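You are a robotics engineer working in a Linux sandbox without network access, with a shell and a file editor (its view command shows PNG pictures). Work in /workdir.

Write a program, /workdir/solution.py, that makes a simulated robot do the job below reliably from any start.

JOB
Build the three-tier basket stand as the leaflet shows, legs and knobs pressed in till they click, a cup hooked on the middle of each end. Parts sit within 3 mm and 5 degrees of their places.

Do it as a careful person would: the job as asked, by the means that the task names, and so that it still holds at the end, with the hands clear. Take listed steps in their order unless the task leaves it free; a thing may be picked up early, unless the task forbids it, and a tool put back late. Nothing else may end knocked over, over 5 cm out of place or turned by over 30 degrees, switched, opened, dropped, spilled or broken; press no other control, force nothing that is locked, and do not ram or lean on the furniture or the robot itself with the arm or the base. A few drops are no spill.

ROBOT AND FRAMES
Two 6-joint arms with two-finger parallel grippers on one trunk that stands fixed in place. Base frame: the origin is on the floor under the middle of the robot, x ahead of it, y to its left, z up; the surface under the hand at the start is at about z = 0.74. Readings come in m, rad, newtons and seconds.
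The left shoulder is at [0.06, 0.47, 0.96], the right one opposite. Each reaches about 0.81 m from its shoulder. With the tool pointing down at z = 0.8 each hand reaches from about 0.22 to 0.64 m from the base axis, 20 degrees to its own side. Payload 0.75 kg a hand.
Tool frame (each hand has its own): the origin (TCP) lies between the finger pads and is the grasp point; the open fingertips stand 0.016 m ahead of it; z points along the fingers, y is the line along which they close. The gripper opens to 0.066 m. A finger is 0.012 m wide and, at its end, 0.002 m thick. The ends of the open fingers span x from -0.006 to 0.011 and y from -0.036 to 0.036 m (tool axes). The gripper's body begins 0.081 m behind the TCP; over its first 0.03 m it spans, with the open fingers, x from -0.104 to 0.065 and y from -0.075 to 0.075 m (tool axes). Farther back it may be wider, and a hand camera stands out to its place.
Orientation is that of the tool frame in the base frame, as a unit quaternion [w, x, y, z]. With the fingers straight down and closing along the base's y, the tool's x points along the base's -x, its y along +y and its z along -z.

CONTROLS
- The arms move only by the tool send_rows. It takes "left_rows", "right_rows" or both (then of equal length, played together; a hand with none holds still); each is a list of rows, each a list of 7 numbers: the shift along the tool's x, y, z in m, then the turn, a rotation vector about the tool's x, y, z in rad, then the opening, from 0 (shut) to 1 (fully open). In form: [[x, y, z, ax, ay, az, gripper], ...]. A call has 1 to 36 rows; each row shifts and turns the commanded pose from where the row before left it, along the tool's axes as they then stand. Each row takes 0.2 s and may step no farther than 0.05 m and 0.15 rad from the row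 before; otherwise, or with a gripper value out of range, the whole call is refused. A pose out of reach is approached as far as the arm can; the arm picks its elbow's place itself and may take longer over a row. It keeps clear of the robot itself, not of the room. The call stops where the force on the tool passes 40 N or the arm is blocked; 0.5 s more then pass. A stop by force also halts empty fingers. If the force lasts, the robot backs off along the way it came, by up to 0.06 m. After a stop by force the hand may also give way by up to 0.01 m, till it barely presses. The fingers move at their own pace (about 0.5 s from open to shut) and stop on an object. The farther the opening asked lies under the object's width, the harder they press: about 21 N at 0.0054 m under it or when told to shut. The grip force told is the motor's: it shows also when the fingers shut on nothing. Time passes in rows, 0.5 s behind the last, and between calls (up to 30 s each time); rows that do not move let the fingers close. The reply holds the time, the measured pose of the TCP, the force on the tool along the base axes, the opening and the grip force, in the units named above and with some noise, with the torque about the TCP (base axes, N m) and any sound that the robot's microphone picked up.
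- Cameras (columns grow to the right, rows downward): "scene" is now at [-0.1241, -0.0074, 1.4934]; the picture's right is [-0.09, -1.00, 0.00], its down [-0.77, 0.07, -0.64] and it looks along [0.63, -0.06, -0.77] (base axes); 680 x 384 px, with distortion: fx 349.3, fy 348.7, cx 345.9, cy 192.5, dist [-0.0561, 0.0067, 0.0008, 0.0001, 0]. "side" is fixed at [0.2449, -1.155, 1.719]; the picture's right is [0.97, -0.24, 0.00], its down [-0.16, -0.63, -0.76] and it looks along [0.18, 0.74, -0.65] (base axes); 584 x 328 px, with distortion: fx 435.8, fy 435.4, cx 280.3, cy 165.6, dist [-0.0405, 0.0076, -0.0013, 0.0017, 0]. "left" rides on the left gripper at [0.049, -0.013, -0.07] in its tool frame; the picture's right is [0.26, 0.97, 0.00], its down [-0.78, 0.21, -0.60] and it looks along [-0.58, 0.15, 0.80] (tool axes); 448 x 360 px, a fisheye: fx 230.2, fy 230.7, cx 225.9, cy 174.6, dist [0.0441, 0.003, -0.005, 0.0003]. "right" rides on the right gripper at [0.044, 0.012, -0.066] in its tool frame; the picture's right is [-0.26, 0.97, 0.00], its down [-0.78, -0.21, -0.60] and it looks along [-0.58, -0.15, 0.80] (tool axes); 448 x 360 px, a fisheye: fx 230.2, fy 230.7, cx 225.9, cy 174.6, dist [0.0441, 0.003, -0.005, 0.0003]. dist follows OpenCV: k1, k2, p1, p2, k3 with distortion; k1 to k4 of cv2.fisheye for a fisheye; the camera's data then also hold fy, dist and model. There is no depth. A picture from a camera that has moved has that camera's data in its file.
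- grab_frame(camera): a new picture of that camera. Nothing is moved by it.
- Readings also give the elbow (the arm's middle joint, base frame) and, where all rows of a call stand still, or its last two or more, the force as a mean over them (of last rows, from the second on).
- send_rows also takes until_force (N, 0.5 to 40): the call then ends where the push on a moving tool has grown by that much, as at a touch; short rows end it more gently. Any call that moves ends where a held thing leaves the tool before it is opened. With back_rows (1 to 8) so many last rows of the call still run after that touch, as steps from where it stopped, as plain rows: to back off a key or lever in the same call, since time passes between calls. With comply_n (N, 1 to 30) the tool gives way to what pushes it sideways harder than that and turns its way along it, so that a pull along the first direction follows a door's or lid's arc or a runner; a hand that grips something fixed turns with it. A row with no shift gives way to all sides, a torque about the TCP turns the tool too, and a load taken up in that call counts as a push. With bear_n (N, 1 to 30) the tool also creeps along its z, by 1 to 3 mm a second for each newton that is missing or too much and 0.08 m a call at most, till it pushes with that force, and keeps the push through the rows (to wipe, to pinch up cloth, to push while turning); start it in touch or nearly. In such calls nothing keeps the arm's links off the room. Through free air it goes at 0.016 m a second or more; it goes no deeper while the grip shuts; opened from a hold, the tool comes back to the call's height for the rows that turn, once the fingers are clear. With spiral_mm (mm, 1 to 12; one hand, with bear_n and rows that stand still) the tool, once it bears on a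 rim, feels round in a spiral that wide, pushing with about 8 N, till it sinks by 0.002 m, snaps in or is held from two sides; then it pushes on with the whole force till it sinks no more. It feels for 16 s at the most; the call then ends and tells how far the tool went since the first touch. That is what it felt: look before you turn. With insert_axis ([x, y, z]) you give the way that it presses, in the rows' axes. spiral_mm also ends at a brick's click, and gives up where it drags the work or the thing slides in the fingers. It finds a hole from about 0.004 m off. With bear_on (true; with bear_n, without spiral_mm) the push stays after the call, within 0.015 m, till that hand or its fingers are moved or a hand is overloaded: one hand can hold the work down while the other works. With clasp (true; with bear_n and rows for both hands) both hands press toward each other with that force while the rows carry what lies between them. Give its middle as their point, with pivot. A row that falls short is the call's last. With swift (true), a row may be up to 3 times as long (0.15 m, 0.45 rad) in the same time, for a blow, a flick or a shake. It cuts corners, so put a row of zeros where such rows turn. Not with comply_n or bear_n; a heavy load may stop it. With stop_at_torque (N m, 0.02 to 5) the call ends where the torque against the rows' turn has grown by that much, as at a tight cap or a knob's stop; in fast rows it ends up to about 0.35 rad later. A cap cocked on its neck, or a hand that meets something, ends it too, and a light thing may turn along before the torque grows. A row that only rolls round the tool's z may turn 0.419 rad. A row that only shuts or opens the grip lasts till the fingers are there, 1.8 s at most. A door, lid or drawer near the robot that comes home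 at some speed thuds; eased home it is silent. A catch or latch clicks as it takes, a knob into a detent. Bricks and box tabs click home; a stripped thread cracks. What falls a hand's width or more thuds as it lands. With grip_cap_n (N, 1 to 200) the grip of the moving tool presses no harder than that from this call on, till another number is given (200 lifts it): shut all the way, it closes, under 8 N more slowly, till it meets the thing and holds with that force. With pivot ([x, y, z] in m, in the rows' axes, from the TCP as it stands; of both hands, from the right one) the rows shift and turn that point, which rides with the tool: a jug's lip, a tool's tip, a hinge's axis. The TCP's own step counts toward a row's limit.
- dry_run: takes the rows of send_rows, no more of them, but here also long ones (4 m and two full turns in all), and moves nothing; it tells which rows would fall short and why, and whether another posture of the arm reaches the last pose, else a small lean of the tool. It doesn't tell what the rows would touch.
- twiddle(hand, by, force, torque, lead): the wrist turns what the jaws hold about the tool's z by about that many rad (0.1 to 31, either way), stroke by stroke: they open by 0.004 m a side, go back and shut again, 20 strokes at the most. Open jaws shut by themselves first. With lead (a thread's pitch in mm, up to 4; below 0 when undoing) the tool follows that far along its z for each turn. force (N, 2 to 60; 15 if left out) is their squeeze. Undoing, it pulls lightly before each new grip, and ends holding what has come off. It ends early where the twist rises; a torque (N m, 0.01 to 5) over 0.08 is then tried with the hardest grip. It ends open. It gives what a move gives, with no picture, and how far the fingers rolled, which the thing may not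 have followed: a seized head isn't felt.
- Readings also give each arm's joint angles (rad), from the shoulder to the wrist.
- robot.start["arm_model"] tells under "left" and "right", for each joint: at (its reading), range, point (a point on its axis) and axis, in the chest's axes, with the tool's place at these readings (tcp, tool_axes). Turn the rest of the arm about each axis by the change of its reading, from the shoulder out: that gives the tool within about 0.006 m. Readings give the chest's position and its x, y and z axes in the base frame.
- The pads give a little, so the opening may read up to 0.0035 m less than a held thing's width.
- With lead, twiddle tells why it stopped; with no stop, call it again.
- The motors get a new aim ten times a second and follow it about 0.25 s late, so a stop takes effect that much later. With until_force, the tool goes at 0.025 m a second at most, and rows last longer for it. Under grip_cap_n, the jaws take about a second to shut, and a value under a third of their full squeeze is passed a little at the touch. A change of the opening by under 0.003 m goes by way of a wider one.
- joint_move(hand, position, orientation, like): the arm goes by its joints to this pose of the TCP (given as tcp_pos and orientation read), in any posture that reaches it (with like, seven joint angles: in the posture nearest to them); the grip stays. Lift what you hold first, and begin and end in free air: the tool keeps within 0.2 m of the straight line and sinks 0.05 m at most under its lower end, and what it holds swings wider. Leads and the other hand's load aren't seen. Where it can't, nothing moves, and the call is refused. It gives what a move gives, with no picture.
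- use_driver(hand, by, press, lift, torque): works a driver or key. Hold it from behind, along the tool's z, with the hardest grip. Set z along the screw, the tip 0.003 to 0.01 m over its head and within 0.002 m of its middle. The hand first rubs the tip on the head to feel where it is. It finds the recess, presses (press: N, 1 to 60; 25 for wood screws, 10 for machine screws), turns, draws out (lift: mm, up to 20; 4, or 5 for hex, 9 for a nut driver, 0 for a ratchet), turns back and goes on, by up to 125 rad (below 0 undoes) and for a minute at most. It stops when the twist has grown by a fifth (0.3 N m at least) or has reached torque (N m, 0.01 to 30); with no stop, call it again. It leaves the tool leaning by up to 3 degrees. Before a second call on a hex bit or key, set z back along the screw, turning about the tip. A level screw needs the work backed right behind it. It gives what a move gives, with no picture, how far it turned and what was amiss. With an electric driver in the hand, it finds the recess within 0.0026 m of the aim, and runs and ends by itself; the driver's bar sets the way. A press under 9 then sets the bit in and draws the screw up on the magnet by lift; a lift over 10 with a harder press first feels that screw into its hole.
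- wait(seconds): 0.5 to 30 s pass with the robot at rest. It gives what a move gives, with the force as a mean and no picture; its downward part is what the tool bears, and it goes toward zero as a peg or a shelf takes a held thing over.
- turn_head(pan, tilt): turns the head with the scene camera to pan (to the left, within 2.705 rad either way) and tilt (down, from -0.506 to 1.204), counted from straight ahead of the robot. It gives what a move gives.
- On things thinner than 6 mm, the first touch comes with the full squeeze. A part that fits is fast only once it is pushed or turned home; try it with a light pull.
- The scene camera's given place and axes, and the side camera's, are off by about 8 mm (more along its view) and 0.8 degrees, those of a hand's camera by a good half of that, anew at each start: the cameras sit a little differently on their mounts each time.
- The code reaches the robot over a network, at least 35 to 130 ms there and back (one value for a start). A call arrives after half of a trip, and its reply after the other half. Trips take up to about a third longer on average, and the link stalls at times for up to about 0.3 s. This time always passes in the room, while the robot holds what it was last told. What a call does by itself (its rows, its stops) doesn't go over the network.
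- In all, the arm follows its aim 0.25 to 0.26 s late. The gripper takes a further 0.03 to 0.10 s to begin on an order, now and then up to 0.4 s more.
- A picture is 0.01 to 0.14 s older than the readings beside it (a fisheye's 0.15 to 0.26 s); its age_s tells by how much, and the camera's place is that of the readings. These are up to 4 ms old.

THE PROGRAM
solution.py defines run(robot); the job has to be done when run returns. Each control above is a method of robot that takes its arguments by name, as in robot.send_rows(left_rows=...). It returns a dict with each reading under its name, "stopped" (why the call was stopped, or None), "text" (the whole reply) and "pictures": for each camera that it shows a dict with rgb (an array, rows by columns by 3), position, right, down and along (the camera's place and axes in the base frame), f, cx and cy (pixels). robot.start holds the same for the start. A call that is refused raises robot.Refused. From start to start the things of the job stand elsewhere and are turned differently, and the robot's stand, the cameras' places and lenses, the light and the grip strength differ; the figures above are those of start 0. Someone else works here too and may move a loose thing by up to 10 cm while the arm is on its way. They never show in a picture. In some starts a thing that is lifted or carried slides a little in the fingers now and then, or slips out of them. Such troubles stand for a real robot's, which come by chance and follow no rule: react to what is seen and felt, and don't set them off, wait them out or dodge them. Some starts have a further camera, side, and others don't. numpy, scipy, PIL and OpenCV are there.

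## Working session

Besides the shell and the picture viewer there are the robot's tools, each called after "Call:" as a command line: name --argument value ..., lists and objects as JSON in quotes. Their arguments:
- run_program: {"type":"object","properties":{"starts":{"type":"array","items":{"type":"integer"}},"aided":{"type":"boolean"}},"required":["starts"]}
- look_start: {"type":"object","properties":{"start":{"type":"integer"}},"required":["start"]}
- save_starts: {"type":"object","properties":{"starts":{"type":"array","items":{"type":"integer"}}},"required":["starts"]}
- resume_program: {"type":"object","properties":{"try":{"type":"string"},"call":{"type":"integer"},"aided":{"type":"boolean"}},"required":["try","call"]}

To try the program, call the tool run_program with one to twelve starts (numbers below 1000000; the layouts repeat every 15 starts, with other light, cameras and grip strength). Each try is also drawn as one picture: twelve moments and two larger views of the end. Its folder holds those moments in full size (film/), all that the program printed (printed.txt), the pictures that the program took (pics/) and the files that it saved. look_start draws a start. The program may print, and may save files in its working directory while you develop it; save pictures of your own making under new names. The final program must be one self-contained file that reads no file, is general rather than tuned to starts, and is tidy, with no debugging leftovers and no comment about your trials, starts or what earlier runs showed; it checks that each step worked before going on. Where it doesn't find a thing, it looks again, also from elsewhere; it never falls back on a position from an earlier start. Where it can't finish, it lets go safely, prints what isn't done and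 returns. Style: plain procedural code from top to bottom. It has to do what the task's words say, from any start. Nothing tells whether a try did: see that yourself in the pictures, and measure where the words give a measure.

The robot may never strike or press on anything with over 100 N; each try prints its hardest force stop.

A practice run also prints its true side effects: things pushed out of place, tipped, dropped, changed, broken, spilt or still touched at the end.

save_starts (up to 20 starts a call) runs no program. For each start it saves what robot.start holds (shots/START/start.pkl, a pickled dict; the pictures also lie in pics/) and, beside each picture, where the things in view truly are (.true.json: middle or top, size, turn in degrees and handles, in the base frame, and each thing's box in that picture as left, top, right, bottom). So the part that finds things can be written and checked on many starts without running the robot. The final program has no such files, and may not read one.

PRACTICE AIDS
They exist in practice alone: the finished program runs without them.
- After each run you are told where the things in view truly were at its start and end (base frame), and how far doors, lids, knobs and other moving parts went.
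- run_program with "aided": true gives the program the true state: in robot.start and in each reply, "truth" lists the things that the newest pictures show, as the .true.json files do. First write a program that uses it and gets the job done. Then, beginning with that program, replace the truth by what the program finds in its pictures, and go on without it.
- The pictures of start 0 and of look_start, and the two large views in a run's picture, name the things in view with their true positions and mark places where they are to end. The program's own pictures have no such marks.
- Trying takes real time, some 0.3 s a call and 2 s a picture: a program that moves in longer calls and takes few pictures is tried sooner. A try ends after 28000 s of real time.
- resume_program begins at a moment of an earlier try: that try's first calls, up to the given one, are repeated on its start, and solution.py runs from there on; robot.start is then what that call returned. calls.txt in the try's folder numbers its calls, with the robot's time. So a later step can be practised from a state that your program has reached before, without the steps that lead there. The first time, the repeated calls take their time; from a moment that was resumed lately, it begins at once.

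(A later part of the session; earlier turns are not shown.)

Call:
run_program --starts '[123,124,125,126,127,128,129,130,131,132,133,134]' --aided false

```text
start 123: the program ran to its end; ended at 1048 s after 654 calls; force stops 0; side effects: none; picture: runs/061_start123/film.png
truly, at the start (base frame, m): yellow tier basket middle [0.418, 0.218, 0.766], turned 81.0 degrees; green tier basket middle [0.41, -0.353, 0.766], turned 139.0 degrees; hook-on cup middle [0.615, -0.459, 0.762], turned -48.0 degrees; hook-on cup middle [0.675, 0.354, 0.762], turned -82.0 degrees; push-in leg middle [0.565, 0.085, 0.793], turned -90.0 degrees; push-in leg middle [0.565, 0.132, 0.793], turned -90.0 degrees; push-in leg middle [0.565, 0.179, 0.793], turned -90.0 degrees; push-in leg middle [0.565, 0.226, 0.793], turned -90.0 degrees; push-in leg middle [0.565, -0.205, 0.793], turned -90.0 degrees; push-in leg middle [0.565, -0.252, 0.793], turned -90.0 degrees; push-in leg middle [0.565, -0.299, 0.793], turned -90.0 degrees; push-in leg middle [0.565, -0.346, 0.793], turned -90.0 degrees; corner knob middle [0.299, 0.166, 0.755], turned 67.0 degrees; corner knob middle [0.331, 0.066, 0.764], turned -176.0 degrees; corner knob middle [0.3, 0.117, 0.755], turned -5.0 degrees; corner knob middle [0.608, -0.057, 0.764], turned -64.0 degrees
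truly, at the end (base frame, m): yellow tier basket middle [0.496, -0.063, 0.862], turned 86.0 degrees; green tier basket middle [0.496, -0.063, 0.957], turned -94.0 degrees; hook-on cup middle [0.489, -0.177, 0.955], turned -94.0 degrees; hook-on cup middle [0.504, 0.052, 0.955], turned 86.0 degrees; push-in leg middle [0.562, 0.024, 0.815], turned -133.0 degrees; push-in leg middle [0.442, 0.031, 0.815], turned -64.0 degrees; push-in leg middle [0.562, 0.024, 0.91], turned -164.0 degrees; push-in leg middle [0.442, 0.031, 0.91], turned -89.0 degrees; push-in leg middle [0.43, -0.15, 0.815], turned -104.0 degrees; push-in leg middle [0.551, -0.157, 0.815], turned -104.0 degrees; push-in leg middle [0.431, -0.15, 0.91], turned -53.0 degrees; push-in leg middle [0.551, -0.157, 0.91], turned -122.0 degrees; corner knob middle [0.442, 0.031, 0.978], turned 174.0 degrees; corner knob middle [0.43, -0.149, 0.978], turned -120.0 degrees; corner knob middle [0.562, 0.024, 0.978], turned 132.0 degrees; corner knob middle [0.551, -0.157, 0.978], turned -128.0 degrees
Done: finding the parts.
Done: making room.
Done: the lower legs.
Done: the yellow basket.
Done: the upper legs.
Done: the green basket.
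Done: the knobs.
Done: the first cup.
Done: the second cup.

start 124: the program ran to its end; ended at 975 s after 616 calls; force stops 0; side effects: none; picture: runs/061_start124/film.png
truly, at the start (base frame, m): yellow tier basket middle [0.36, 0.095, 0.766], turned -90.0 degrees; green tier basket middle [0.308, -0.488, 0.766], turned -90.0 degrees; hook-on cup middle [0.542, -0.593, 0.762], turned 23.0 degrees; hook-on cup middle [0.517, 0.209, 0.771], turned -67.0 degrees; push-in leg middle [0.515, -0.015, 0.793], turned -90.0 degrees; push-in leg middle [0.515, 0.032, 0.793], turned -90.0 degrees; push-in leg middle [0.515, 0.079, 0.793], turned -90.0 degrees; push-in leg middle [0.515, 0.126, 0.793], turned -90.0 degrees; push-in leg middle [0.515, -0.305, 0.793], turned -90.0 degrees; push-in leg middle [0.515, -0.352, 0.793], turned -90.0 degrees; push-in leg middle [0.515, -0.399, 0.793], turned -90.0 degrees; push-in leg middle [0.515, -0.446, 0.793], turned -90.0 degrees; corner knob middle [0.46, 0.067, 0.764], turned -117.0 degrees; corner knob middle [0.263, -0.114, 0.764], turned 16.0 degrees; corner knob middle [0.467, -0.384, 0.764], turned 4.0 degrees; corner knob middle [0.336, -0.125, 0.764], turned -16.0 degrees
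truly, at the end (base frame, m): yellow tier basket middle [0.451, -0.161, 0.862], turned -89.0 degrees; green tier basket middle [0.451, -0.161, 0.957], turned 91.0 degrees; hook-on cup middle [0.453, -0.276, 0.955], turned -89.0 degrees; hook-on cup middle [0.449, -0.046, 0.955], turned 91.0 degrees; push-in leg middle [0.509, -0.069, 0.815], turned -108.0 degrees; push-in leg middle [0.388, -0.072, 0.815], turned -68.0 degrees; push-in leg middle [0.388, -0.072, 0.91], turned -105.0 degrees; push-in leg middle [0.509, -0.069, 0.91], turned 34.0 degrees; push-in leg middle [0.392, -0.253, 0.815], turned -69.0 degrees; push-in leg middle [0.513, -0.25, 0.815], turned -149.0 degrees; push-in leg middle [0.513, -0.25, 0.91], turned 21.0 degrees; push-in leg middle [0.392, -0.253, 0.91], turned -39.0 degrees; corner knob middle [0.509, -0.069, 0.978], turned 166.0 degrees; corner knob middle [0.388, -0.072, 0.978], turned -23.0 degrees; corner knob middle [0.513, -0.25, 0.978], turned 85.0 degrees; corner knob middle [0.392, -0.253, 0.978], turned 107.0 degrees
Done: finding the parts.
Done: making room.
Done: the lower legs.
Done: the yellow basket.
Again, since the left hand can't bring the leg there.
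Done: the upper legs.
Done: the green basket.
Done: the knobs.
Done: the first cup.
Done: the second cup.

start 125: the program ran to its end; ended at 998 s after 614 calls; force stops 0; side effects: none; picture: runs/061_start125/film.png
truly, at the start (base frame, m): yellow tier basket middle [0.396, 0.298, 0.766], turned 118.0 degrees; green tier basket middle [0.41, -0.265, 0.766], turned -90.0 degrees; hook-on cup middle [0.52, -0.4, 0.77], turned -167.0 degrees; hook-on cup middle [0.638, 0.364, 0.767], turned -77.0 degrees; push-in leg middle [0.565, 0.135, 0.793], turned -90.0 degrees; push-in leg middle [0.565, 0.182, 0.793], turned -90.0 degrees; push-in leg middle [0.565, 0.229, 0.793], turned -90.0 degrees; push-in leg middle [0.565, 0.276, 0.793], turned -90.0 degrees; push-in leg middle [0.565, -0.155, 0.793], turned -90.0 degrees; push-in leg middle [0.565, -0.202, 0.793], turned -90.0 degrees; push-in leg middle [0.565, -0.249, 0.793], turned -90.0 degrees; push-in leg middle [0.565, -0.296, 0.793], turned -90.0 degrees; corner knob middle [0.298, -0.229, 0.755], turned 8.0 degrees; corner knob middle [0.29, 0.13, 0.755], turned 24.0 degrees; corner knob middle [0.522, 0.131, 0.764], turned -115.0 degrees; corner knob middle [0.51, -0.142, 0.764], turned 161.0 degrees
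truly, at the end (base frame, m): yellow tier basket middle [0.498, -0.002, 0.862], turned 91.0 degrees; green tier basket middle [0.498, -0.001, 0.957], turned 91.0 degrees; hook-on cup middle [0.502, -0.116, 0.955], turned -89.0 degrees; hook-on cup middle [0.495, 0.114, 0.955], turned 91.0 degrees; push-in leg middle [0.435, 0.087, 0.815], turned -78.0 degrees; push-in leg middle [0.556, 0.09, 0.815], turned -68.0 degrees; push-in leg middle [0.556, 0.09, 0.91], turned 173.0 degrees; push-in leg middle [0.435, 0.087, 0.91], turned -128.0 degrees; push-in leg middle [0.56, -0.091, 0.815], turned -18.0 degrees; push-in leg middle [0.439, -0.094, 0.815], turned -118.0 degrees; push-in leg middle [0.56, -0.09, 0.91], turned -4.0 degrees; push-in leg middle [0.439, -0.094, 0.91], turned -58.0 degrees; corner knob middle [0.44, -0.093, 0.978], turned -30.0 degrees; corner knob middle [0.435, 0.088, 0.978], turned -166.0 degrees; corner knob middle [0.556, 0.091, 0.978], turned -34.0 degrees; corner knob middle [0.561, -0.09, 0.978], turned 93.0 degrees
Done: finding the parts.
Done: making room.
Done: the lower legs.
Done: the yellow basket.
Done: the upper legs.
Done: the green basket.
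Done: the knobs.
Done: the first cup.
Done: the second cup.

start 126: the program ran to its end; ended at 893 s after 561 calls; force stops 0; side effects: none; picture: runs/061_start126/film.png
truly, at the start (base frame, m): yellow tier basket middle [0.346, 0.241, 0.766], turned -168.0 degrees; green tier basket middle [0.297, -0.367, 0.766], turned 90.0 degrees; hook-on cup middle [0.5, -0.429, 0.771], turned -22.0 degrees; hook-on cup middle [0.643, 0.283, 0.762], turned 125.0 degrees; push-in leg middle [0.515, 0.085, 0.793], turned -90.0 degrees; push-in leg middle [0.515, 0.132, 0.793], turned -90.0 degrees; push-in leg middle [0.515, 0.179, 0.793], turned -90.0 degrees; push-in leg middle [0.515, 0.226, 0.793], turned -90.0 degrees; push-in leg middle [0.515, -0.205, 0.793], turned -90.0 degrees; push-in leg middle [0.515, -0.252, 0.793], turned -90.0 degrees; push-in leg middle [0.515, -0.299, 0.793], turned -90.0 degrees; push-in leg middle [0.515, -0.346, 0.793], turned -90.0 degrees; corner knob middle [0.399, 0.068, 0.764], turned 28.0 degrees; corner knob middle [0.467, -0.276, 0.764], turned -53.0 degrees; corner knob middle [0.559, 0.119, 0.764], turned -99.0 degrees; corner knob middle [0.401, -0.375, 0.764], turned 115.0 degrees
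truly, at the end (base frame, m): yellow tier basket middle [0.45, -0.06, 0.862], turned 91.0 degrees; green tier basket middle [0.45, -0.06, 0.957], turned -89.0 degrees; hook-on cup middle [0.452, -0.175, 0.955], turned -89.0 degrees; hook-on cup middle [0.449, 0.055, 0.955], turned 91.0 degrees; push-in leg middle [0.51, 0.031, 0.815], turned -50.0 degrees; push-in leg middle [0.389, 0.03, 0.815], turned -70.0 degrees; push-in leg middle [0.389, 0.03, 0.91], turned -110.0 degrees; push-in leg middle [0.51, 0.031, 0.91], turned -50.0 degrees; push-in leg middle [0.39, -0.151, 0.815], turned -100.0 degrees; push-in leg middle [0.511, -0.15, 0.815], turned -102.0 degrees; push-in leg middle [0.39, -0.151, 0.91], turned -30.0 degrees; push-in leg middle [0.511, -0.15, 0.91], turned -140.0 degrees; corner knob middle [0.389, 0.03, 0.978], turned 9.0 degrees; corner knob middle [0.511, -0.15, 0.978], turned -116.0 degrees; corner knob middle [0.51, 0.031, 0.978], turned -108.0 degrees; corner knob middle [0.39, -0.151, 0.978], turned 75.0 degrees
Done: finding the parts.
Done: making room.
Done: the lower legs.
Done: the yellow basket.
Done: the upper legs.
Done: the green basket.
Done: the knobs.
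Done: the first cup.
Done: the second cup.

start 127: the program ran to its end; ended at 1061 s after 610 calls; force stops 0; side effects: none; picture: runs/061_start127/film.png
truly, at the start (base frame, m): yellow tier basket middle [0.403, 0.351, 0.766], turned -103.0 degrees; green tier basket middle [0.41, -0.265, 0.766], turned -90.0 degrees; hook-on cup middle [0.476, -0.464, 0.762], turned -29.0 degrees; hook-on cup middle [0.545, 0.353, 0.771], turned -71.0 degrees; push-in leg middle [0.565, 0.135, 0.793], turned -90.0 degrees; push-in leg middle [0.565, 0.182, 0.793], turned -90.0 degrees; push-in leg middle [0.565, 0.229, 0.793], turned -90.0 degrees; push-in leg middle [0.565, 0.276, 0.793], turned -90.0 degrees; push-in leg middle [0.565, -0.155, 0.793], turned -90.0 degrees; push-in leg middle [0.565, -0.202, 0.793], turned -90.0 degrees; push-in leg middle [0.565, -0.249, 0.793], turned -90.0 degrees; push-in leg middle [0.565, -0.296, 0.793], turned -90.0 degrees; corner knob middle [0.365, 0.194, 0.764], turned 115.0 degrees; corner knob middle [0.315, 0.072, 0.764], turned -18.0 degrees; corner knob middle [0.399, 0.063, 0.764], turned -30.0 degrees; corner knob middle [0.397, 0.105, 0.764], turned -169.0 degrees
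truly, at the end (base frame, m): yellow tier basket middle [0.495, -0.004, 0.862], turned 91.0 degrees; green tier basket middle [0.495, -0.004, 0.957], turned 91.0 degrees; hook-on cup middle [0.498, -0.119, 0.955], turned -89.0 degrees; hook-on cup middle [0.494, 0.111, 0.955], turned 91.0 degrees; push-in leg middle [0.554, 0.087, 0.815], turned -159.0 degrees; push-in leg middle [0.433, 0.085, 0.815], turned -69.0 degrees; push-in leg middle [0.433, 0.085, 0.91], turned -109.0 degrees; push-in leg middle [0.554, 0.087, 0.91], turned -73.0 degrees; push-in leg middle [0.558, -0.094, 0.815], turned -13.0 degrees; push-in leg middle [0.437, -0.096, 0.815], turned -120.0 degrees; push-in leg middle [0.437, -0.096, 0.91], turned -70.0 degrees; push-in leg middle [0.558, -0.094, 0.91], turned -109.0 degrees; corner knob middle [0.433, 0.085, 0.978], turned 136.0 degrees; corner knob middle [0.437, -0.096, 0.978], turned -117.0 degrees; corner knob middle [0.558, -0.093, 0.978], turned -27.0 degrees; corner knob middle [0.554, 0.088, 0.978], turned -178.0 degrees
Done: finding the parts.
Done: making room.
Done: the lower legs.
Done: the yellow basket.
Done: the upper legs.
Again, since the green basket missed a leg.
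Done: the green basket.
Done: the knobs.
Done: the first cup.
Done: the second cup.

start 128: the program ran to its end; ended at 1145 s after 653 calls; force stops 0; side effects: none; picture: runs/061_start128/film.png
truly, at the start (base frame, m): yellow tier basket middle [0.366, 0.145, 0.766], turned -172.0 degrees; green tier basket middle [0.332, -0.436, 0.766], turned 95.0 degrees; hook-on cup middle [0.543, -0.534, 0.771], turned -113.0 degrees; hook-on cup middle [0.376, 0.295, 0.762], turned 26.0 degrees; push-in leg middle [0.515, -0.015, 0.793], turned -90.0 degrees; push-in leg middle [0.515, 0.032, 0.793], turned -90.0 degrees; push-in leg middle [0.515, 0.079, 0.793], turned -90.0 degrees; push-in leg middle [0.515, 0.126, 0.793], turned -90.0 degrees; push-in leg middle [0.515, -0.305, 0.793], turned -90.0 degrees; push-in leg middle [0.515, -0.352, 0.793], turned -90.0 degrees; push-in leg middle [0.515, -0.399, 0.793], turned -90.0 degrees; push-in leg middle [0.515, -0.446, 0.793], turned -90.0 degrees; corner knob middle [0.472, 0.005, 0.764], turned -109.0 degrees; corner knob middle [0.33, -0.254, 0.764], turned 85.0 degrees; corner knob middle [0.278, -0.162, 0.764], turned 61.0 degrees; corner knob middle [0.353, -0.11, 0.764], turned 56.0 degrees
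truly, at the end (base frame, m): yellow tier basket middle [0.456, -0.155, 0.862], turned 92.0 degrees; green tier basket middle [0.456, -0.155, 0.957], turned -88.0 degrees; hook-on cup middle [0.46, -0.27, 0.955], turned -88.0 degrees; hook-on cup middle [0.454, -0.04, 0.955], turned 92.0 degrees; push-in leg middle [0.514, -0.063, 0.815], turned -106.0 degrees; push-in leg middle [0.393, -0.067, 0.815], turned -67.0 degrees; push-in leg middle [0.514, -0.063, 0.91], turned -158.0 degrees; push-in leg middle [0.393, -0.066, 0.91], turned -97.0 degrees; push-in leg middle [0.519, -0.244, 0.815], turned -17.0 degrees; push-in leg middle [0.399, -0.248, 0.815], turned -136.0 degrees; push-in leg middle [0.398, -0.247, 0.91], turned -58.0 degrees; push-in leg middle [0.519, -0.244, 0.91], turned -148.0 degrees; corner knob middle [0.514, -0.063, 0.978], turned -68.0 degrees; corner knob middle [0.519, -0.244, 0.978], turned 108.0 degrees; corner knob middle [0.398, -0.247, 0.978], turned 93.0 degrees; corner knob middle [0.393, -0.066, 0.978], turned 127.0 degrees
Done: finding the parts.
Done: making room.
Done: the lower legs.
Done: the yellow basket.
Again, since the left arm was stopped: stopped in row 13 (left hand): the held thing left the tool; the commanded pose is now the measured one.
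Done: the upper legs.
Done: the green basket.
Done: the knobs.
Done: the first cup.
Done: the second cup.

start 129: the program ran to its end; ended at 1021 s after 619 calls; force stops 0; side effects: none; picture: runs/061_start129/film.png
truly, at the start (base frame, m): yellow tier basket middle [0.469, 0.213, 0.766], turned 104.0 degrees; green tier basket middle [0.449, -0.404, 0.766], turned -124.0 degrees; hook-on cup middle [0.639, -0.572, 0.765], turned 105.0 degrees; hook-on cup middle [0.483, 0.038, 0.771], turned 110.0 degrees; push-in leg middle [0.615, -0.015, 0.793], turned -90.0 degrees; push-in leg middle [0.615, 0.032, 0.793], turned -90.0 degrees; push-in leg middle [0.615, 0.079, 0.793], turned -90.0 degrees; push-in leg middle [0.615, 0.126, 0.793], turned -90.0 degrees; push-in leg middle [0.615, -0.305, 0.793], turned -90.0 degrees; push-in leg middle [0.615, -0.352, 0.793], turned -90.0 degrees; push-in leg middle [0.615, -0.399, 0.793], turned -90.0 degrees; push-in leg middle [0.615, -0.446, 0.793], turned -90.0 degrees; corner knob middle [0.448, -0.156, 0.764], turned 0.0 degrees; corner knob middle [0.369, -0.01, 0.764], turned 167.0 degrees; corner knob middle [0.35, 0.056, 0.755], turned 147.0 degrees; corner knob middle [0.454, -0.064, 0.764], turned -144.0 degrees
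truly, at the end (base frame, m): yellow tier basket middle [0.547, -0.163, 0.862], turned 89.0 degrees; green tier basket middle [0.547, -0.163, 0.957], turned -91.0 degrees; hook-on cup middle [0.544, -0.277, 0.955], turned -91.0 degrees; hook-on cup middle [0.548, -0.048, 0.955], turned 89.0 degrees; push-in leg middle [0.609, -0.073, 0.815], turned -121.0 degrees; push-in leg middle [0.488, -0.071, 0.815], turned -102.0 degrees; push-in leg middle [0.609, -0.074, 0.91], turned -51.0 degrees; push-in leg middle [0.488, -0.071, 0.91], turned -85.0 degrees; push-in leg middle [0.484, -0.252, 0.815], turned -112.0 degrees; push-in leg middle [0.605, -0.254, 0.815], turned -151.0 degrees; push-in leg middle [0.484, -0.252, 0.91], turned -71.0 degrees; push-in leg middle [0.605, -0.254, 0.91], turned -129.0 degrees; corner knob middle [0.605, -0.254, 0.978], turned 9.0 degrees; corner knob middle [0.484, -0.252, 0.978], turned 85.0 degrees; corner knob middle [0.489, -0.071, 0.978], turned 125.0 degrees; corner knob middle [0.609, -0.073, 0.978], turned -137.0 degrees
Done: finding the parts.
Done: making room.
Done: the lower legs.
Done: the yellow basket.
Done: the upper legs.
Done: the green basket.
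Done: the knobs.
Done: the first cup.
Done: the second cup.

start 130: the program ran to its end; ended at 1037 s after 621 calls; force stops 0; side effects: none; picture: runs/061_start130/film.png
truly, at the start (base frame, m): yellow tier basket middle [0.356, 0.213, 0.766], turned -97.0 degrees; green tier basket middle [0.401, -0.415, 0.766], turned 7.0 degrees; hook-on cup middle [0.709, -0.418, 0.762], turned 124.0 degrees; hook-on cup middle [0.524, 0.237, 0.771], turned -65.0 degrees; push-in leg middle [0.565, 0.035, 0.793], turned -90.0 degrees; push-in leg middle [0.565, 0.082, 0.793], turned -90.0 degrees; push-in leg middle [0.565, 0.129, 0.793], turned -90.0 degrees; push-in leg middle [0.565, 0.176, 0.793], turned -90.0 degrees; push-in leg middle [0.565, -0.255, 0.793], turned -90.0 degrees; push-in leg middle [0.565, -0.302, 0.793], turned -90.0 degrees; push-in leg middle [0.565, -0.349, 0.793], turned -90.0 degrees; push-in leg middle [0.565, -0.396, 0.793], turned -90.0 degrees; corner knob middle [0.464, -0.25, 0.764], turned 123.0 degrees; corner knob middle [0.375, 0.068, 0.764], turned -136.0 degrees; corner knob middle [0.304, -0.036, 0.755], turned -62.0 degrees; corner knob middle [0.443, 0.081, 0.764], turned -171.0 degrees
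truly, at the end (base frame, m): yellow tier basket middle [0.502, -0.108, 0.862], turned 91.0 degrees; green tier basket middle [0.502, -0.108, 0.957], turned 91.0 degrees; hook-on cup middle [0.504, -0.222, 0.955], turned -89.0 degrees; hook-on cup middle [0.499, 0.007, 0.955], turned 91.0 degrees; push-in leg middle [0.561, -0.016, 0.815], turned -119.0 degrees; push-in leg middle [0.44, -0.019, 0.815], turned -79.0 degrees; push-in leg middle [0.44, -0.019, 0.91], turned -109.0 degrees; push-in leg middle [0.561, -0.016, 0.91], turned -28.0 degrees; push-in leg middle [0.565, -0.197, 0.815], turned -8.0 degrees; push-in leg middle [0.444, -0.2, 0.815], turned -129.0 degrees; push-in leg middle [0.565, -0.197, 0.91], turned 22.0 degrees; push-in leg middle [0.444, -0.2, 0.91], turned -29.0 degrees; corner knob middle [0.565, -0.197, 0.978], turned 34.0 degrees; corner knob middle [0.44, -0.018, 0.978], turned -115.0 degrees; corner knob middle [0.444, -0.199, 0.978], turned -90.0 degrees; corner knob middle [0.561, -0.016, 0.978], turned -99.0 degrees
Done: finding the parts.
Done: making room.
Done: the lower legs.
Done: the yellow basket.
Done: the upper legs.
Done: the green basket.
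Done: the knobs.
Done: the first cup.
Done: the second cup.

start 131: the program ran to its end; ended at 863 s after 515 calls; force stops 0; side effects: none; picture: runs/061_start131/film.png
truly, at the start (base frame, m): yellow tier basket middle [0.41, 0.145, 0.766], turned -90.0 degrees; green tier basket middle [0.403, -0.34, 0.766], turned 97.0 degrees; hook-on cup middle [0.541, -0.474, 0.771], turned 38.0 degrees; hook-on cup middle [0.524, 0.29, 0.768], turned -17.0 degrees; push-in leg middle [0.565, 0.035, 0.793], turned -90.0 degrees; push-in leg middle [0.565, 0.082, 0.793], turned -90.0 degrees; push-in leg middle [0.565, 0.129, 0.793], turned -90.0 degrees; push-in leg middle [0.565, 0.176, 0.793], turned -90.0 degrees; push-in leg middle [0.565, -0.255, 0.793], turned -90.0 degrees; push-in leg middle [0.565, -0.302, 0.793], turned -90.0 degrees; push-in leg middle [0.565, -0.349, 0.793], turned -90.0 degrees; push-in leg middle [0.565, -0.396, 0.793], turned -90.0 degrees; corner knob middle [0.287, 0.069, 0.755], turned 90.0 degrees; corner knob middle [0.526, -0.326, 0.764], turned -80.0 degrees; corner knob middle [0.301, 0.102, 0.755], turned 169.0 degrees; corner knob middle [0.317, -0.156, 0.764], turned -178.0 degrees
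truly, at the end (base frame, m): yellow tier basket middle [0.505, -0.112, 0.862], turned -92.0 degrees; green tier basket middle [0.426, 0.501, 0.757], turned 58.0 degrees; hook-on cup middle [0.541, -0.474, 0.771], turned 38.0 degrees; hook-on cup middle [0.524, 0.291, 0.768], turned -17.0 degrees; push-in leg middle [0.569, -0.024, 0.815], turned -122.0 degrees; push-in leg middle [0.448, -0.019, 0.815], turned -82.0 degrees; push-in leg middle [0.569, -0.024, 0.91], turned -153.0 degrees; push-in leg middle [0.448, -0.019, 0.91], turned -133.0 degrees; push-in leg middle [0.561, -0.204, 0.815], turned -9.0 degrees; push-in leg middle [0.44, -0.2, 0.815], turned -123.0 degrees; push-in leg middle [0.561, -0.204, 0.91], turned 6.0 degrees; push-in leg middle [0.441, -0.199, 0.91], turned -33.0 degrees; corner knob middle [0.287, 0.069, 0.755], turned 90.0 degrees; corner knob middle [0.526, -0.326, 0.764], turned -80.0 degrees; corner knob middle [0.326, 0.457, 0.778], turned 57.0 degrees; corner knob middle [0.317, -0.156, 0.764], turned -178.0 degrees
Done: finding the parts.
Done: making room.
Done: the lower legs.
Done: the yellow basket.
Done: the upper legs.
Done: the green basket.
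Again, since the knob has come loose.
Again, since the green basket can't be made out.
Again, since the green basket can't be made out.
Stopped, since a knob isn't to be found. Not done: the knobs, the first cup, the second cup.

start 132: the program ran to its end; ended at 873 s after 552 calls; force stops 0; side effects: none; picture: runs/061_start132/film.png
truly, at the start (base frame, m): yellow tier basket middle [0.408, 0.111, 0.766], turned -170.0 degrees; green tier basket middle [0.434, -0.406, 0.766], turned 82.0 degrees; hook-on cup middle [0.583, -0.502, 0.769], turned -85.0 degrees; hook-on cup middle [0.594, 0.251, 0.771], turned -140.0 degrees; push-in leg middle [0.565, 0.035, 0.793], turned -90.0 degrees; push-in leg middle [0.565, 0.082, 0.793], turned -90.0 degrees; push-in leg middle [0.565, 0.129, 0.793], turned -90.0 degrees; push-in leg middle [0.565, 0.176, 0.793], turned -90.0 degrees; push-in leg middle [0.565, -0.255, 0.793], turned -90.0 degrees; push-in leg middle [0.565, -0.302, 0.793], turned -90.0 degrees; push-in leg middle [0.565, -0.349, 0.793], turned -90.0 degrees; push-in leg middle [0.565, -0.396, 0.793], turned -90.0 degrees; corner knob middle [0.397, -0.185, 0.764], turned -163.0 degrees; corner knob middle [0.39, -0.266, 0.764], turned 129.0 degrees; corner knob middle [0.444, -0.246, 0.764], turned -91.0 degrees; corner knob middle [0.392, -0.099, 0.764], turned 98.0 degrees
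truly, at the end (base frame, m): yellow tier basket middle [0.501, -0.108, 0.862], turned -91.0 degrees; green tier basket middle [0.501, -0.108, 0.957], turned 89.0 degrees; hook-on cup middle [0.5, -0.223, 0.955], turned -91.0 degrees; hook-on cup middle [0.503, 0.007, 0.955], turned 89.0 degrees; push-in leg middle [0.563, -0.02, 0.815], turned -120.0 degrees; push-in leg middle [0.442, -0.017, 0.815], turned -83.0 degrees; push-in leg middle [0.563, -0.019, 0.91], turned -147.0 degrees; push-in leg middle [0.442, -0.017, 0.91], turned -94.0 degrees; push-in leg middle [0.439, -0.198, 0.815], turned -102.0 degrees; push-in leg middle [0.56, -0.201, 0.815], turned -151.0 degrees; push-in leg middle [0.439, -0.198, 0.91], turned -40.0 degrees; push-in leg middle [0.56, -0.2, 0.91], turned -121.0 degrees; corner knob middle [0.564, -0.019, 0.978], turned -104.0 degrees; corner knob middle [0.439, -0.197, 0.978], turned 166.0 degrees; corner knob middle [0.56, -0.2, 0.978], turned -172.0 degrees; corner knob middle [0.443, -0.016, 0.978], turned 157.0 degrees
Done: finding the parts.
Done: making room.
Done: the lower legs.
Done: the yellow basket.
Done: the upper legs.
Done: the green basket.
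Done: the knobs.
Done: the first cup.
Done: the second cup.

start 133: the program ran to its end; ended at 903 s after 563 calls; force stops 0; side effects: none; picture: runs/061_start133/film.png
truly, at the start (base frame, m): yellow tier basket middle [0.35, 0.224, 0.766], turned 77.0 degrees; green tier basket middle [0.367, -0.376, 0.766], turned 88.0 degrees; hook-on cup middle [0.58, -0.388, 0.768], turned 71.0 degrees; hook-on cup middle [0.334, 0.051, 0.771], turned 79.0 degrees; push-in leg middle [0.515, 0.085, 0.793], turned -90.0 degrees; push-in leg middle [0.515, 0.132, 0.793], turned -90.0 degrees; push-in leg middle [0.515, 0.179, 0.793], turned -90.0 degrees; push-in leg middle [0.515, 0.226, 0.793], turned -90.0 degrees; push-in leg middle [0.515, -0.205, 0.793], turned -90.0 degrees; push-in leg middle [0.515, -0.252, 0.793], turned -90.0 degrees; push-in leg middle [0.515, -0.299, 0.793], turned -90.0 degrees; push-in leg middle [0.515, -0.346, 0.793], turned -90.0 degrees; corner knob middle [0.351, -0.04, 0.764], turned 127.0 degrees; corner knob middle [0.246, -0.226, 0.755], turned 84.0 degrees; corner knob middle [0.25, -0.267, 0.755], turned 85.0 degrees; corner knob middle [0.27, -0.182, 0.764], turned -80.0 degrees
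truly, at the end (base frame, m): yellow tier basket middle [0.444, -0.059, 0.862], turned -88.0 degrees; green tier basket middle [0.444, -0.059, 0.957], turned -88.0 degrees; hook-on cup middle [0.449, -0.174, 0.955], turned -88.0 degrees; hook-on cup middle [0.44, 0.056, 0.955], turned 92.0 degrees; push-in leg middle [0.501, 0.034, 0.815], turned -56.0 degrees; push-in leg middle [0.38, 0.028, 0.815], turned -57.0 degrees; push-in leg middle [0.38, 0.029, 0.91], turned -118.0 degrees; push-in leg middle [0.501, 0.034, 0.91], turned -58.0 degrees; push-in leg middle [0.509, -0.147, 0.815], turned 3.0 degrees; push-in leg middle [0.388, -0.152, 0.815], turned -117.0 degrees; push-in leg middle [0.509, -0.147, 0.91], turned 13.0 degrees; push-in leg middle [0.388, -0.152, 0.91], turned -17.0 degrees; corner knob middle [0.501, 0.034, 0.978], turned 120.0 degrees; corner knob middle [0.387, -0.152, 0.978], turned 47.0 degrees; corner knob middle [0.508, -0.147, 0.978], turned -43.0 degrees; corner knob middle [0.38, 0.029, 0.978], turned -145.0 degrees
Done: finding the parts.
Done: making room.
Done: the lower legs.
Done: the yellow basket.
Done: the upper legs.
Done: the green basket.
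Done: the knobs.
Done: the first cup.
Done: the second cup.

start 134: the program ran to its end; ended at 982 s after 598 calls; force stops 0; side effects: none; picture: runs/061_start134/film.png
truly, at the start (base frame, m): yellow tier basket middle [0.423, 0.171, 0.766], turned -104.0 degrees; green tier basket middle [0.429, -0.396, 0.766], turned 105.0 degrees; hook-on cup middle [0.66, -0.56, 0.762], turned 134.0 degrees; hook-on cup middle [0.596, 0.289, 0.768], turned 150.0 degrees; push-in leg middle [0.565, 0.035, 0.793], turned -90.0 degrees; push-in leg middle [0.565, 0.082, 0.793], turned -90.0 degrees; push-in leg middle [0.565, 0.129, 0.793], turned -90.0 degrees; push-in leg middle [0.565, 0.176, 0.793], turned -90.0 degrees; push-in leg middle [0.565, -0.255, 0.793], turned -90.0 degrees; push-in leg middle [0.565, -0.302, 0.793], turned -90.0 degrees; push-in leg middle [0.565, -0.349, 0.793], turned -90.0 degrees; push-in leg middle [0.565, -0.396, 0.793], turned -90.0 degrees; corner knob middle [0.599, -0.129, 0.764], turned 146.0 degrees; corner knob middle [0.312, -0.233, 0.764], turned -170.0 degrees; corner knob middle [0.358, 0.023, 0.764], turned 45.0 degrees; corner knob middle [0.293, -0.337, 0.755], turned -116.0 degrees
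truly, at the end (base frame, m): yellow tier basket middle [0.499, -0.112, 0.862], turned -88.0 degrees; green tier basket middle [0.499, -0.112, 0.957], turned -88.0 degrees; hook-on cup middle [0.503, -0.227, 0.955], turned -88.0 degrees; hook-on cup middle [0.495, 0.003, 0.955], turned 92.0 degrees; push-in leg middle [0.556, -0.02, 0.815], turned -117.0 degrees; push-in leg middle [0.435, -0.025, 0.815], turned -78.0 degrees; push-in leg middle [0.556, -0.02, 0.91], turned -147.0 degrees; push-in leg middle [0.435, -0.024, 0.91], turned -86.0 degrees; push-in leg middle [0.562, -0.201, 0.815], turned -7.0 degrees; push-in leg middle [0.441, -0.205, 0.815], turned -118.0 degrees; push-in leg middle [0.442, -0.205, 0.91], turned -47.0 degrees; push-in leg middle [0.563, -0.201, 0.91], turned -119.0 degrees; corner knob middle [0.563, -0.2, 0.978], turned -112.0 degrees; corner knob middle [0.435, -0.024, 0.978], turned 110.0 degrees; corner knob middle [0.556, -0.019, 0.978], turned -3.0 degrees; corner knob middle [0.442, -0.205, 0.978], turned -133.0 degrees
Done: finding the parts.
Done: making room.
Done: the lower legs.
Done: the yellow basket.
Done: the upper legs.
Done: the green basket.
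Done: the knobs.
Done: the first cup.
Done: the second cup.
```

```bash
cd /workdir; ls runs/061_start131 | head; grep -n -i "snap\|pop\|thud\|click\|stopped" runs/061_start131/calls.txt | tail -30 | cut -c1-260; cat callmap.py; cat sheet.py
```

```text
calls.txt
film
film.png
pics
printed.txt
solution.py
import glob,sys,json
f='runs/'+sys.argv[1]
calls=[l.split() for l in open(f+'/calls.txt') if l[0].isdigit()]
g=[c for c in calls if c[3]=='grab_frame']; P=sorted(p for p in glob.glob(f+'/pics/*.png') if not p.split('/')[-1].startswith('000'))
print(len(g),len(P))
name={c[0]:p.split('/')[-1][:-4] for c,p in zip(g[::-1],P[::-1])}
a,b=map(int,sys.argv[2:4]); t0=float(calls[a-2][1])
for c in calls[a-1:b]: print(c[0],'%.1f'%(float(c[1])-t0),name.get(c[0],c[3][:4]),end=' | '); t0=float(c[1])
import cv2,numpy as np,sys,glob
f=sys.argv[1]; ims=[]
for n in sys.argv[3:]:
    p=glob.glob(f'runs/{f}/pics/{int(n):03d}_*.png')[0]; im=cv2.imread(p); cv2.putText(im,p.split('/')[-1][:-4],(30,20),0,0.6,(0,255,255),2); ims.append(cv2.resize(im,(448,360)))
c=int(sys.argv[2])
while len(ims)%c: ims.append(ims[0]*0)
cv2.imwrite('tmp/a.png',np.vstack([np.hstack(ims[i:i+c]) for i in range(0,len(ims),c)]))
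```

View /workdir/runs/061_start131/film.png

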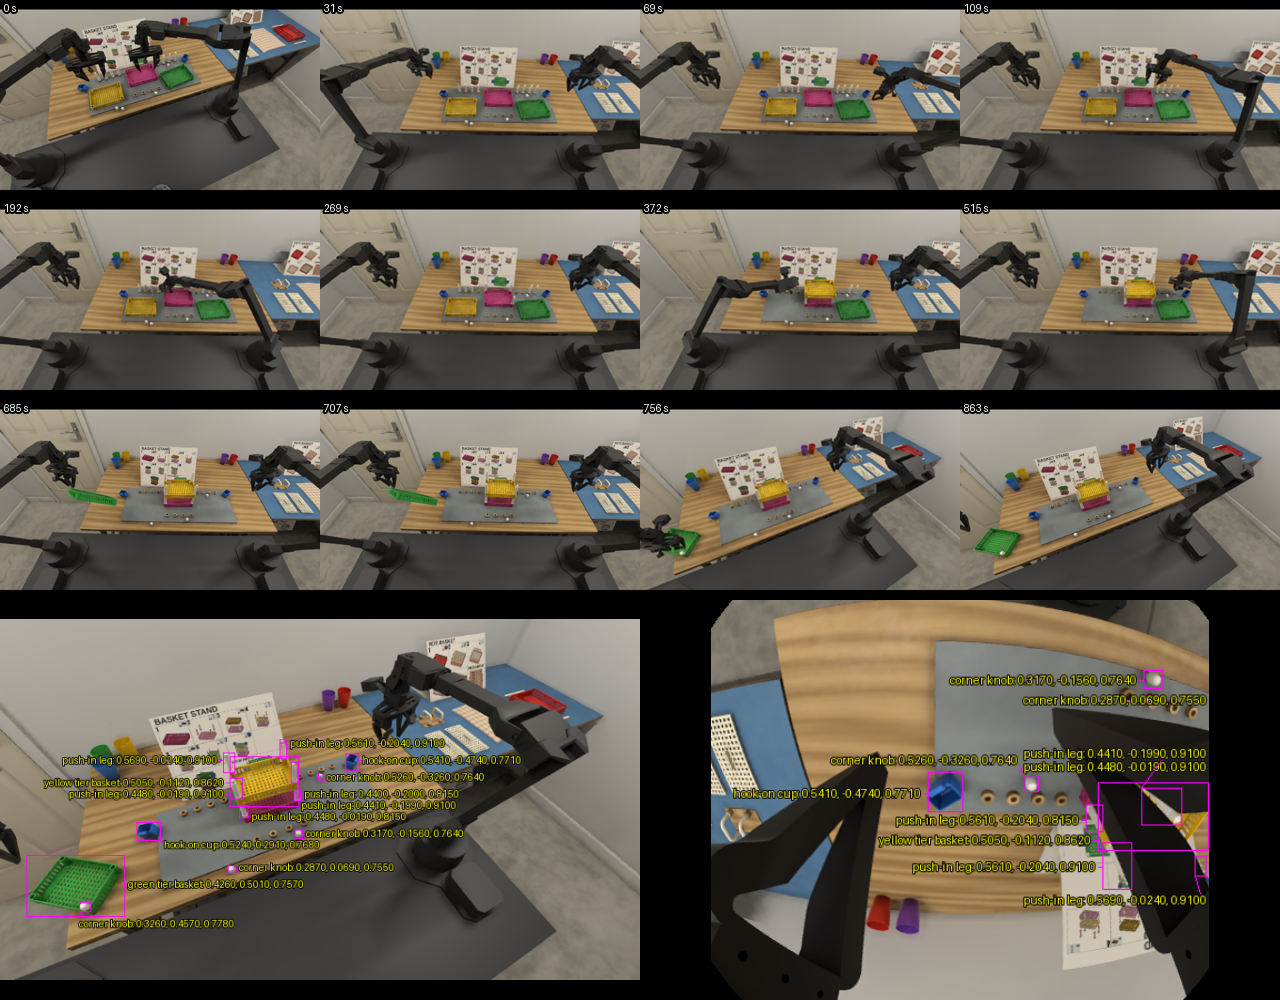

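```bash
cd /workdir && cat src/b_arm.py
```

```text
# ---------------------------------------------------------------- arms

UPPER_ARM, ELBOW_BEND, FOREARM, HAND = np.hypot(0.3, 0.06), np.arctan2(0.06, 0.3), 0.3, 0.2
LOWEST = np.array([-1.9, -1.3, 0.47, -2.0, 0.22, -2.85])
HIGHEST = np.array([1.9, 1.17, 2.9, 2.0, 2.1, 2.85])
STIFFNESS = np.array([86.0, 265.0, 240.0, 21.0, 78.0, 21.0])
FULL_OPENING = 0.066

robot = None
arms = {}
heard = set()


def chain(arm, q):
    """The tool's frame, and a point on each joint's axis and the axes, at joint angles q."""
    s = arm.side
    waist = rot_z(s * q[0])
    elbow = arm.shoulder + waist @ rot_y(q[1] + ELBOW_BEND)[:, 2] * UPPER_ARM
    fore = waist @ rot_y(q[1] + q[2])
    wrist = elbow + fore[:, 2] * FOREARM
    rolled = fore @ rot_z(s * q[3])
    R = rolled @ rot_y(q[4]) @ rot_z(s * q[5])
    return (frame(R, wrist + R[:, 2] * HAND),
            np.array([arm.shoulder, arm.shoulder, elbow, wrist, wrist, wrist]),
            np.array([s * EZ, waist[:, 1], waist[:, 1], s * fore[:, 2], rolled[:, 1], s * R[:, 2]]))


def fk(arm, q):
    return chain(arm, q)[0]


def ik(arm, M):
    d = M[:3, 3] - M[:3, 2] * HAND - arm.shoulder
    span = min(np.linalg.norm(d), UPPER_ARM + FOREARM - 1e-5)
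    azimuth, slope = heading(d), np.arctan2(np.hypot(d[0], d[1]), d[2])
    a = np.arccos((UPPER_ARM ** 2 + span ** 2 - FOREARM ** 2) / (2 * UPPER_ARM * span))
    b = np.arccos((FOREARM ** 2 + span ** 2 - UPPER_ARM ** 2) / (2 * FOREARM * span))
    W = (rot_z(azimuth) @ rot_y(slope + b)).T @ M[:3, :3]
    roll, pitch = heading(W[:, 2]), lean(W)
    spin = heading(((rot_z(roll) @ rot_y(pitch)).T @ W)[:, 0])
    s = arm.side
    return np.array([s * azimuth, slope - a - ELBOW_BEND, a + b + ELBOW_BEND, s * roll, pitch, s * spin])


def jacobian(arm, q):
    M, points, axes = chain(arm, q)
    return np.vstack([np.cross(axes, M[:3, 3] - points).T, axes.T])


def weight(arm, q):
    """The torque of the arm's own weight on each joint, in N m."""
    M, points, axes = chain(arm, q)
    places = [(1.8, points[2], 2), (1.0, points[3], 3), (0.8, points[3] + 0.1 * M[:3, 2], 6)]
    return sum(9.8 * mass * (np.arange(6) < joints) * (axes[:, 1] * (p - points)[:, 0] - axes[:, 0] * (p - points)[:, 1])
               for mass, p, joints in places)


def misreading(arm, q):
    """By how much the true joint angles exceed the read ones."""
    return arm.offset + arm.flex * weight(arm, q)


def true_pose(arm, q=None):
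    q = arm.q if q is None else q
    return fk(arm, q + misreading(arm, q))


def readings(arm, M):
    """The joint readings at which the tool truly has the pose M."""
    q = ik(arm, M)
    return q - misreading(arm, q - arm.offset)


def reachable(arm, M):
    q = ik(arm, M)
    return np.all((q > LOWEST) & (q < HIGHEST))


def read_pose(reply, hand):
    w, x, y, z = reply[hand + "_orientation"]
    return frame(Rotation.from_quat([x, y, z, w]).as_matrix(), reply[hand + "_tcp_pos"])


def listen(reply):
    """Notes whether the last thing heard of a catch was that it snapped in or popped out."""
    for sound in str(reply.get("heard")).split(","):
        if "snap" in sound:
            heard.add("snap")
        elif "pop" in sound:
            heard.discard("snap")
    return reply


def note(reply):
    """Takes over the readings of a reply."""
    for arm in arms.values():
        arm.q = ik(arm, read_pose(reply, arm.name))
        arm.force = np.array(reply[arm.name + "_force"])
        arm.opening = reply[arm.name + "_opening"]
    return listen(reply)


def play(arm, q):
    """The middle and the half width of the band within which a joint rests off its command."""
    load = weight(arm, q)
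    return (arm.droop - load * [0, 0.00178, 0.0016, 0.009, 0.013, 0],
            arm.drag + [0.004, 0.0035, 0.003, 0.0015, 0.001, 0.003] + np.abs(load) * [0, 0.00075, 0.0005, 0, 0, 0])


def command_for(arm, q, step):
    """The command under which each joint, moving the way of the step, is at q in spite of its friction."""
    sag, band = play(arm, q)
    return q + sag + band * np.clip(step / 0.0015, -1, 1)


def learn_play(arm, step):
    """Corrects the joints' bands by where a step through free air has ended."""
    sag, band = play(arm, arm.q)
    off, moving = arm.command - arm.q - sag, np.abs(step) > 0.002
    error = off - np.where(moving, band * np.sign(step), np.clip(off, -band, band))
    arm.droop = arm.droop + 0.5 * error
    if np.abs(step).max() < 0.06:
        arm.drag = np.clip(arm.drag + 0.1 * moving * np.sign(step) * error, -0.001, 0.005)


def reset_command(arm):
    """Gives the arm a known command, about where it stands."""
    arm.command = arm.q + play(arm, arm.q)[0]
    M = fk(arm, arm.command)
    x, y, z, w = Rotation.from_matrix(M[:3, :3]).as_quat()
    try:
        note(robot.joint_move(hand=arm.name, position=M[:3, 3].tolist(), orientation=[w, x, y, z],
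                              like=np.insert(arm.command, 2, 0).tolist()))
    except robot.Refused:
        arm.command = arm.q


def rows_through(arm, commands, speed):
    """Rows that lead through joint commands, easing in and out; speed in m a second."""
    points = np.array([arm.command] + list(commands))
    fine = np.vstack([np.linspace(a, b, 12, endpoint=False) for a, b in zip(points, points[1:])] + [points[-1:]])
    poses = [fk(arm, q) for q in fine]
    steps = np.array([gap(inv(a) @ b) for a, b in zip(poses, poses[1:])])
    length = np.r_[0, np.cumsum(np.maximum.reduce([np.linalg.norm(steps[:, :3], axis=1), np.full(len(steps), 1e-7),
                                                   np.linalg.norm(steps[:, 3:], axis=1) / 3,
                                                   np.abs(np.diff(fine, axis=0)).max(axis=1) / 4]))]
    count = int(np.ceil(length[-1] / (0.2 * speed)))
    pace = np.r_[0.3, 0.7, np.ones(count - 1), 0.6, 0.25] if count > 2 else np.ones(count)
    at = np.r_[0, np.cumsum(pace)] / pace.sum() * length[-1]
    rows, M = [], poses[0]
    for q in np.array([np.interp(at[1:], length, column) for column in fine.T]).T:
        row = gap(inv(M) @ fk(arm, q)).round(4)
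        rows.append(row.tolist() + [arm.grip])
        M = M @ shift(row)
    return rows


def send(arm, commands, speed=0.2):
    """Leads the command through the joint angles."""
    rows = rows_through(arm, commands, speed) + [[0.0] * 6 + [arm.grip]]
    for first in range(0, len(rows), 36):
        try:
            stopped = note(robot.send_rows(**{arm.name + "_rows": rows[first:first + 36]}))["stopped"]
        except robot.Refused as reason:
            stopped = reason
        if stopped:
            reset_command(arm)
            raise Setback("the %s arm was stopped: %s" % (arm.name, stopped))
    arm.command = np.array(commands[-1])
    if apart(fk(arm, arm.q), fk(arm, arm.command)) > 0.06 or np.abs(arm.q - arm.command).max() > 0.3:
        reset_command(arm)
        raise Setback("the %s arm has strayed from its way" % arm.name)


def follow(arm, path, speed=0.2, free=True):
    """Moves along joint angles, taking up each joint's play wherever it turns back."""
    path = [arm.q] + list(path)
    send(arm, [command_for(arm, q, b - a) for a, b in zip(path, path[1:]) for q in (a, b)], speed)
    log("move", arm, path, speed, free)
    if free:
        learn_play(arm, arm.q - path[-2])


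def straight_way(arm, goal):
    """Joint angles along the straight way of the tool to a true pose."""
    start = true_pose(arm)
    x = gap(inv(start) @ goal)
    count = 1 + int(np.linalg.norm(x[:3]) / 0.025 + np.linalg.norm(x[3:]) / 0.2)
    return [readings(arm, start @ shift(x * k / count)) for k in range(1, count + 1)]


def slide(arm, goal, speed=0.05, free=True):
    follow(arm, straight_way(arm, goal), speed, free)


def line_up(arm, goal, back, point, within=0.001):
    """Comes to a true pose in ever shorter steps from behind, till a point of the tool is on its line."""
    for distance in (0.005, 0.0015, 0.0003, -0.0007, -0.0015):
        slide(arm, moved(goal, distance * back))
        off = np.linalg.norm(np.cross(app(true_pose(arm), point) - app(goal, point), back))
        log("lineup", arm, app(true_pose(arm), point) - app(goal, point) - distance * back)
        if distance < 0.002 and off < within:
            break


def trim(arm, goal, along):
    """Takes out the tool's error along one direction."""
    for _ in range(3):
        off = (goal - true_pose(arm))[:3, 3] @ along
        log("lineup", arm, -off * along)
        if abs(off) < 0.0006:
            break
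        slide(arm, moved(true_pose(arm), off * along), free=False)


def advance(arm, goal, step=0.0045, lag=0.0045):
    """Feels its way straight to a true pose. False if something holds the hand back."""
    start = true_pose(arm)
    x, way = gap(inv(start) @ goal), unit((goal - start)[:3, 3])
    count = 1 + int(np.linalg.norm(x[:3]) / step)
    for k in range(1, count + 1):
        M, before = start @ shift(x * k / count), arm.q
        slide(arm, M, 0.04, free=False)
        behind = (M - true_pose(arm))[:3, 3] @ way
        log("advance", arm, (true_pose(arm) - M)[:3, 3])
        if behind > lag:
            return False
        if behind < lag / 2:
            learn_play(arm, arm.q - before)
    return True


def pushing(arm, q, step, force):
    """The command under which the tool, coming to q by the step, pushes with a force."""
    return command_for(arm, q, step) + force @ jacobian(arm, q)[:3] / STIFFNESS


def press(arm, q, force):
    """Bears straight down with so many newtons on what the hand touches at the joint angles q."""
    sinking = np.linalg.lstsq(jacobian(arm, q), [0, 0, -0.002, 0, 0, 0], rcond=None)[0]
    send(arm, [pushing(arm, q, sinking, -force * EZ)], 0.03)


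def stir(arm, M, radius, force):
    """Circles round a true pose while bearing down, so that a peg on a rim finds its hole."""
    inward = unit((arm.shoulder - M[:3, 3]) * [1, 1, 0])
    steps = [radius * rot_z(k * np.pi / 3) @ inward for k in range(7)] + [np.zeros(3)]
    path = [arm.q] + [readings(arm, moved(M, step)) for step in steps]
    send(arm, [pushing(arm, b, b - a, 200 * step - force * EZ) for a, b, step in zip(path, path[1:], steps)], 0.03)
    log("stir", arm, (true_pose(arm) - M)[:3, 3])


def sink(arm, goal, force):
    """Lowers the hand to a true pose, circling with a light force where it sticks. False if it stays stuck."""
    for radius in (0.002, 0.003, 0.004):
        if advance(arm, goal, 0.0032, 0.0035) or "snap" in heard:
            return True
        stir(arm, moved(goal, (true_pose(arm) - goal)[2, 3] * EZ), radius, force)
    return advance(arm, goal, 0.0032, 0.0035) or "snap" in heard


def relax(arm, force=0):
    """Lets the hand stay where it is, bearing down with no more than the force."""
    send(arm, [pushing(arm, arm.q, np.zeros(6), -force * EZ)], 0.04)


def set_grip(arm, opening):
    share = float(np.clip(opening / FULL_OPENING, 0, 1))
    if share != arm.grip:
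        arm.grip = share
        note(robot.send_rows(**{arm.name + "_rows": [[0.0] * 6 + [share]] * 3}))


def other(arm):
    return arms["left" if arm.name == "right" else "right"]


def camera_frame(picture):
    u, _, vt = np.linalg.svd(np.array([picture["right"], picture["down"], picture["along"]], float).T)
    return frame(u @ vt, picture["position"])


def begin(the_robot):
    global robot
    robot = the_robot
    start = robot.start
    for name, side in (("left", -1), ("right", 1)):
        mount = inv(read_pose(start, name)) @ camera_frame(start["pictures"][name])
        arms[name] = SimpleNamespace(
            name=name, side=side, grip=1.0, held=None, offset=np.zeros(6), flex=np.zeros(6), droop=np.zeros(6),
            drag=np.zeros(6), shoulder=np.add(start["arm_model"][name]["point"][1], start["chest position"]),
            stated_mount=mount, mount=mount, lens=start["pictures"][name], grey=np.ones(3))
    note(start)
    for arm in arms.values():
        reset_command(arm)
```

```bash
cd /workdir && sed -n 1,5p runs/061_start131/calls.txt; awk '$2>590 && $2<700' runs/061_start131/calls.txt | cut -c1-200 | head -5; python3 callmap.py 061_start131 385 460; cat runs/061_start131/printed.txt; ls runs/061_start131/film
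```

```text
1 0.8 s joint_move
2 1.6 s joint_move
3 4.8 s send_rows
4 8.1 s send_rows
5 9.4 s turn_head
365 590.5 s send_rows
366 591.9 s send_rows
367 594.0 s send_rows
368 597.5 s send_rows
369 597.5 s grab_frame
126 126
385 2.4 send | 386 0.1 428_left | 387 2.0 send | 388 0.9 send | 389 1.2 send | 390 2.0 send | 391 2.0 send | 392 1.2 send | 393 1.9 send | 394 4.4 send | 395 1.2 send | 396 1.2 send | 397 1.2 send | 398 1.1 send | 399 2.3 send | 400 2.0 send | 401 2.4 send | 402 3.2 send | 403 0.1 446_left | 404 2.0 send | 405 1.0 send | 406 1.0 send | 407 0.9 send | 408 1.0 send | 409 1.2 send | 410 1.4 send | 411 2.3 send | 412 0.1 455_left | 413 2.7 send | 414 0.1 457_left | 415 2.4 send | 416 0.1 459_left | 417 3.3 send | 418 0.1 462_left | 419 4.2 send | 420 1.1 turn | 421 1.0 wait | 422 0.1 466_scene | 423 1.4 turn | 424 1.0 wait | 425 0.1 469_scene | 426 1.7 turn | 427 1.1 wait | 428 0.0 472_scene | 429 4.5 send | 430 0.1 474_left | 431 2.6 send | 432 0.0 476_left | 433 3.3 send | 434 0.1 478_left | 435 4.0 send | 436 1.3 turn | 437 1.1 wait | 438 0.1 482_scene | 439 1.4 turn | 440 1.0 wait | 441 0.1 485_scene | 442 1.7 turn | 443 1.1 wait | 444 0.0 488_scene | 445 5.8 send | 446 0.1 490_left | 447 2.0 send | 448 1.2 send | 449 1.0 send | 450 1.8 send | 451 2.1 send | 452 1.8 send | 453 6.3 send | 454 0.1 498_left | 455 4.5 send | 456 0.0 500_left | 457 2.8 send | 458 0.0 502_left | 459 6.8 send | 460 0.1 504_left | Done: finding the parts.
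Done: making room.
Done: the lower legs.
Done: the yellow basket.
Done: the upper legs.
Done: the green basket.
Again, since the knob has come loose.
Again, since the green basket can't be made out.
Again, since the green basket can't be made out.
Stopped, since a knob isn't to be found. Not done: the knobs, the first cup, the second cup.
00_0s.png
01_31s.png
02_69s.png
03_109s.png
04_192s.png
05_269s.png
06_372s.png
07_515s.png
08_685s.png
09_707s.png
10_756s.png
11_863s.png
```

```bash
cd /workdir && python3 sheet.py 061_start131 3 428 446 455 457 459 462 474 490 498
```

```text
(no output)
```

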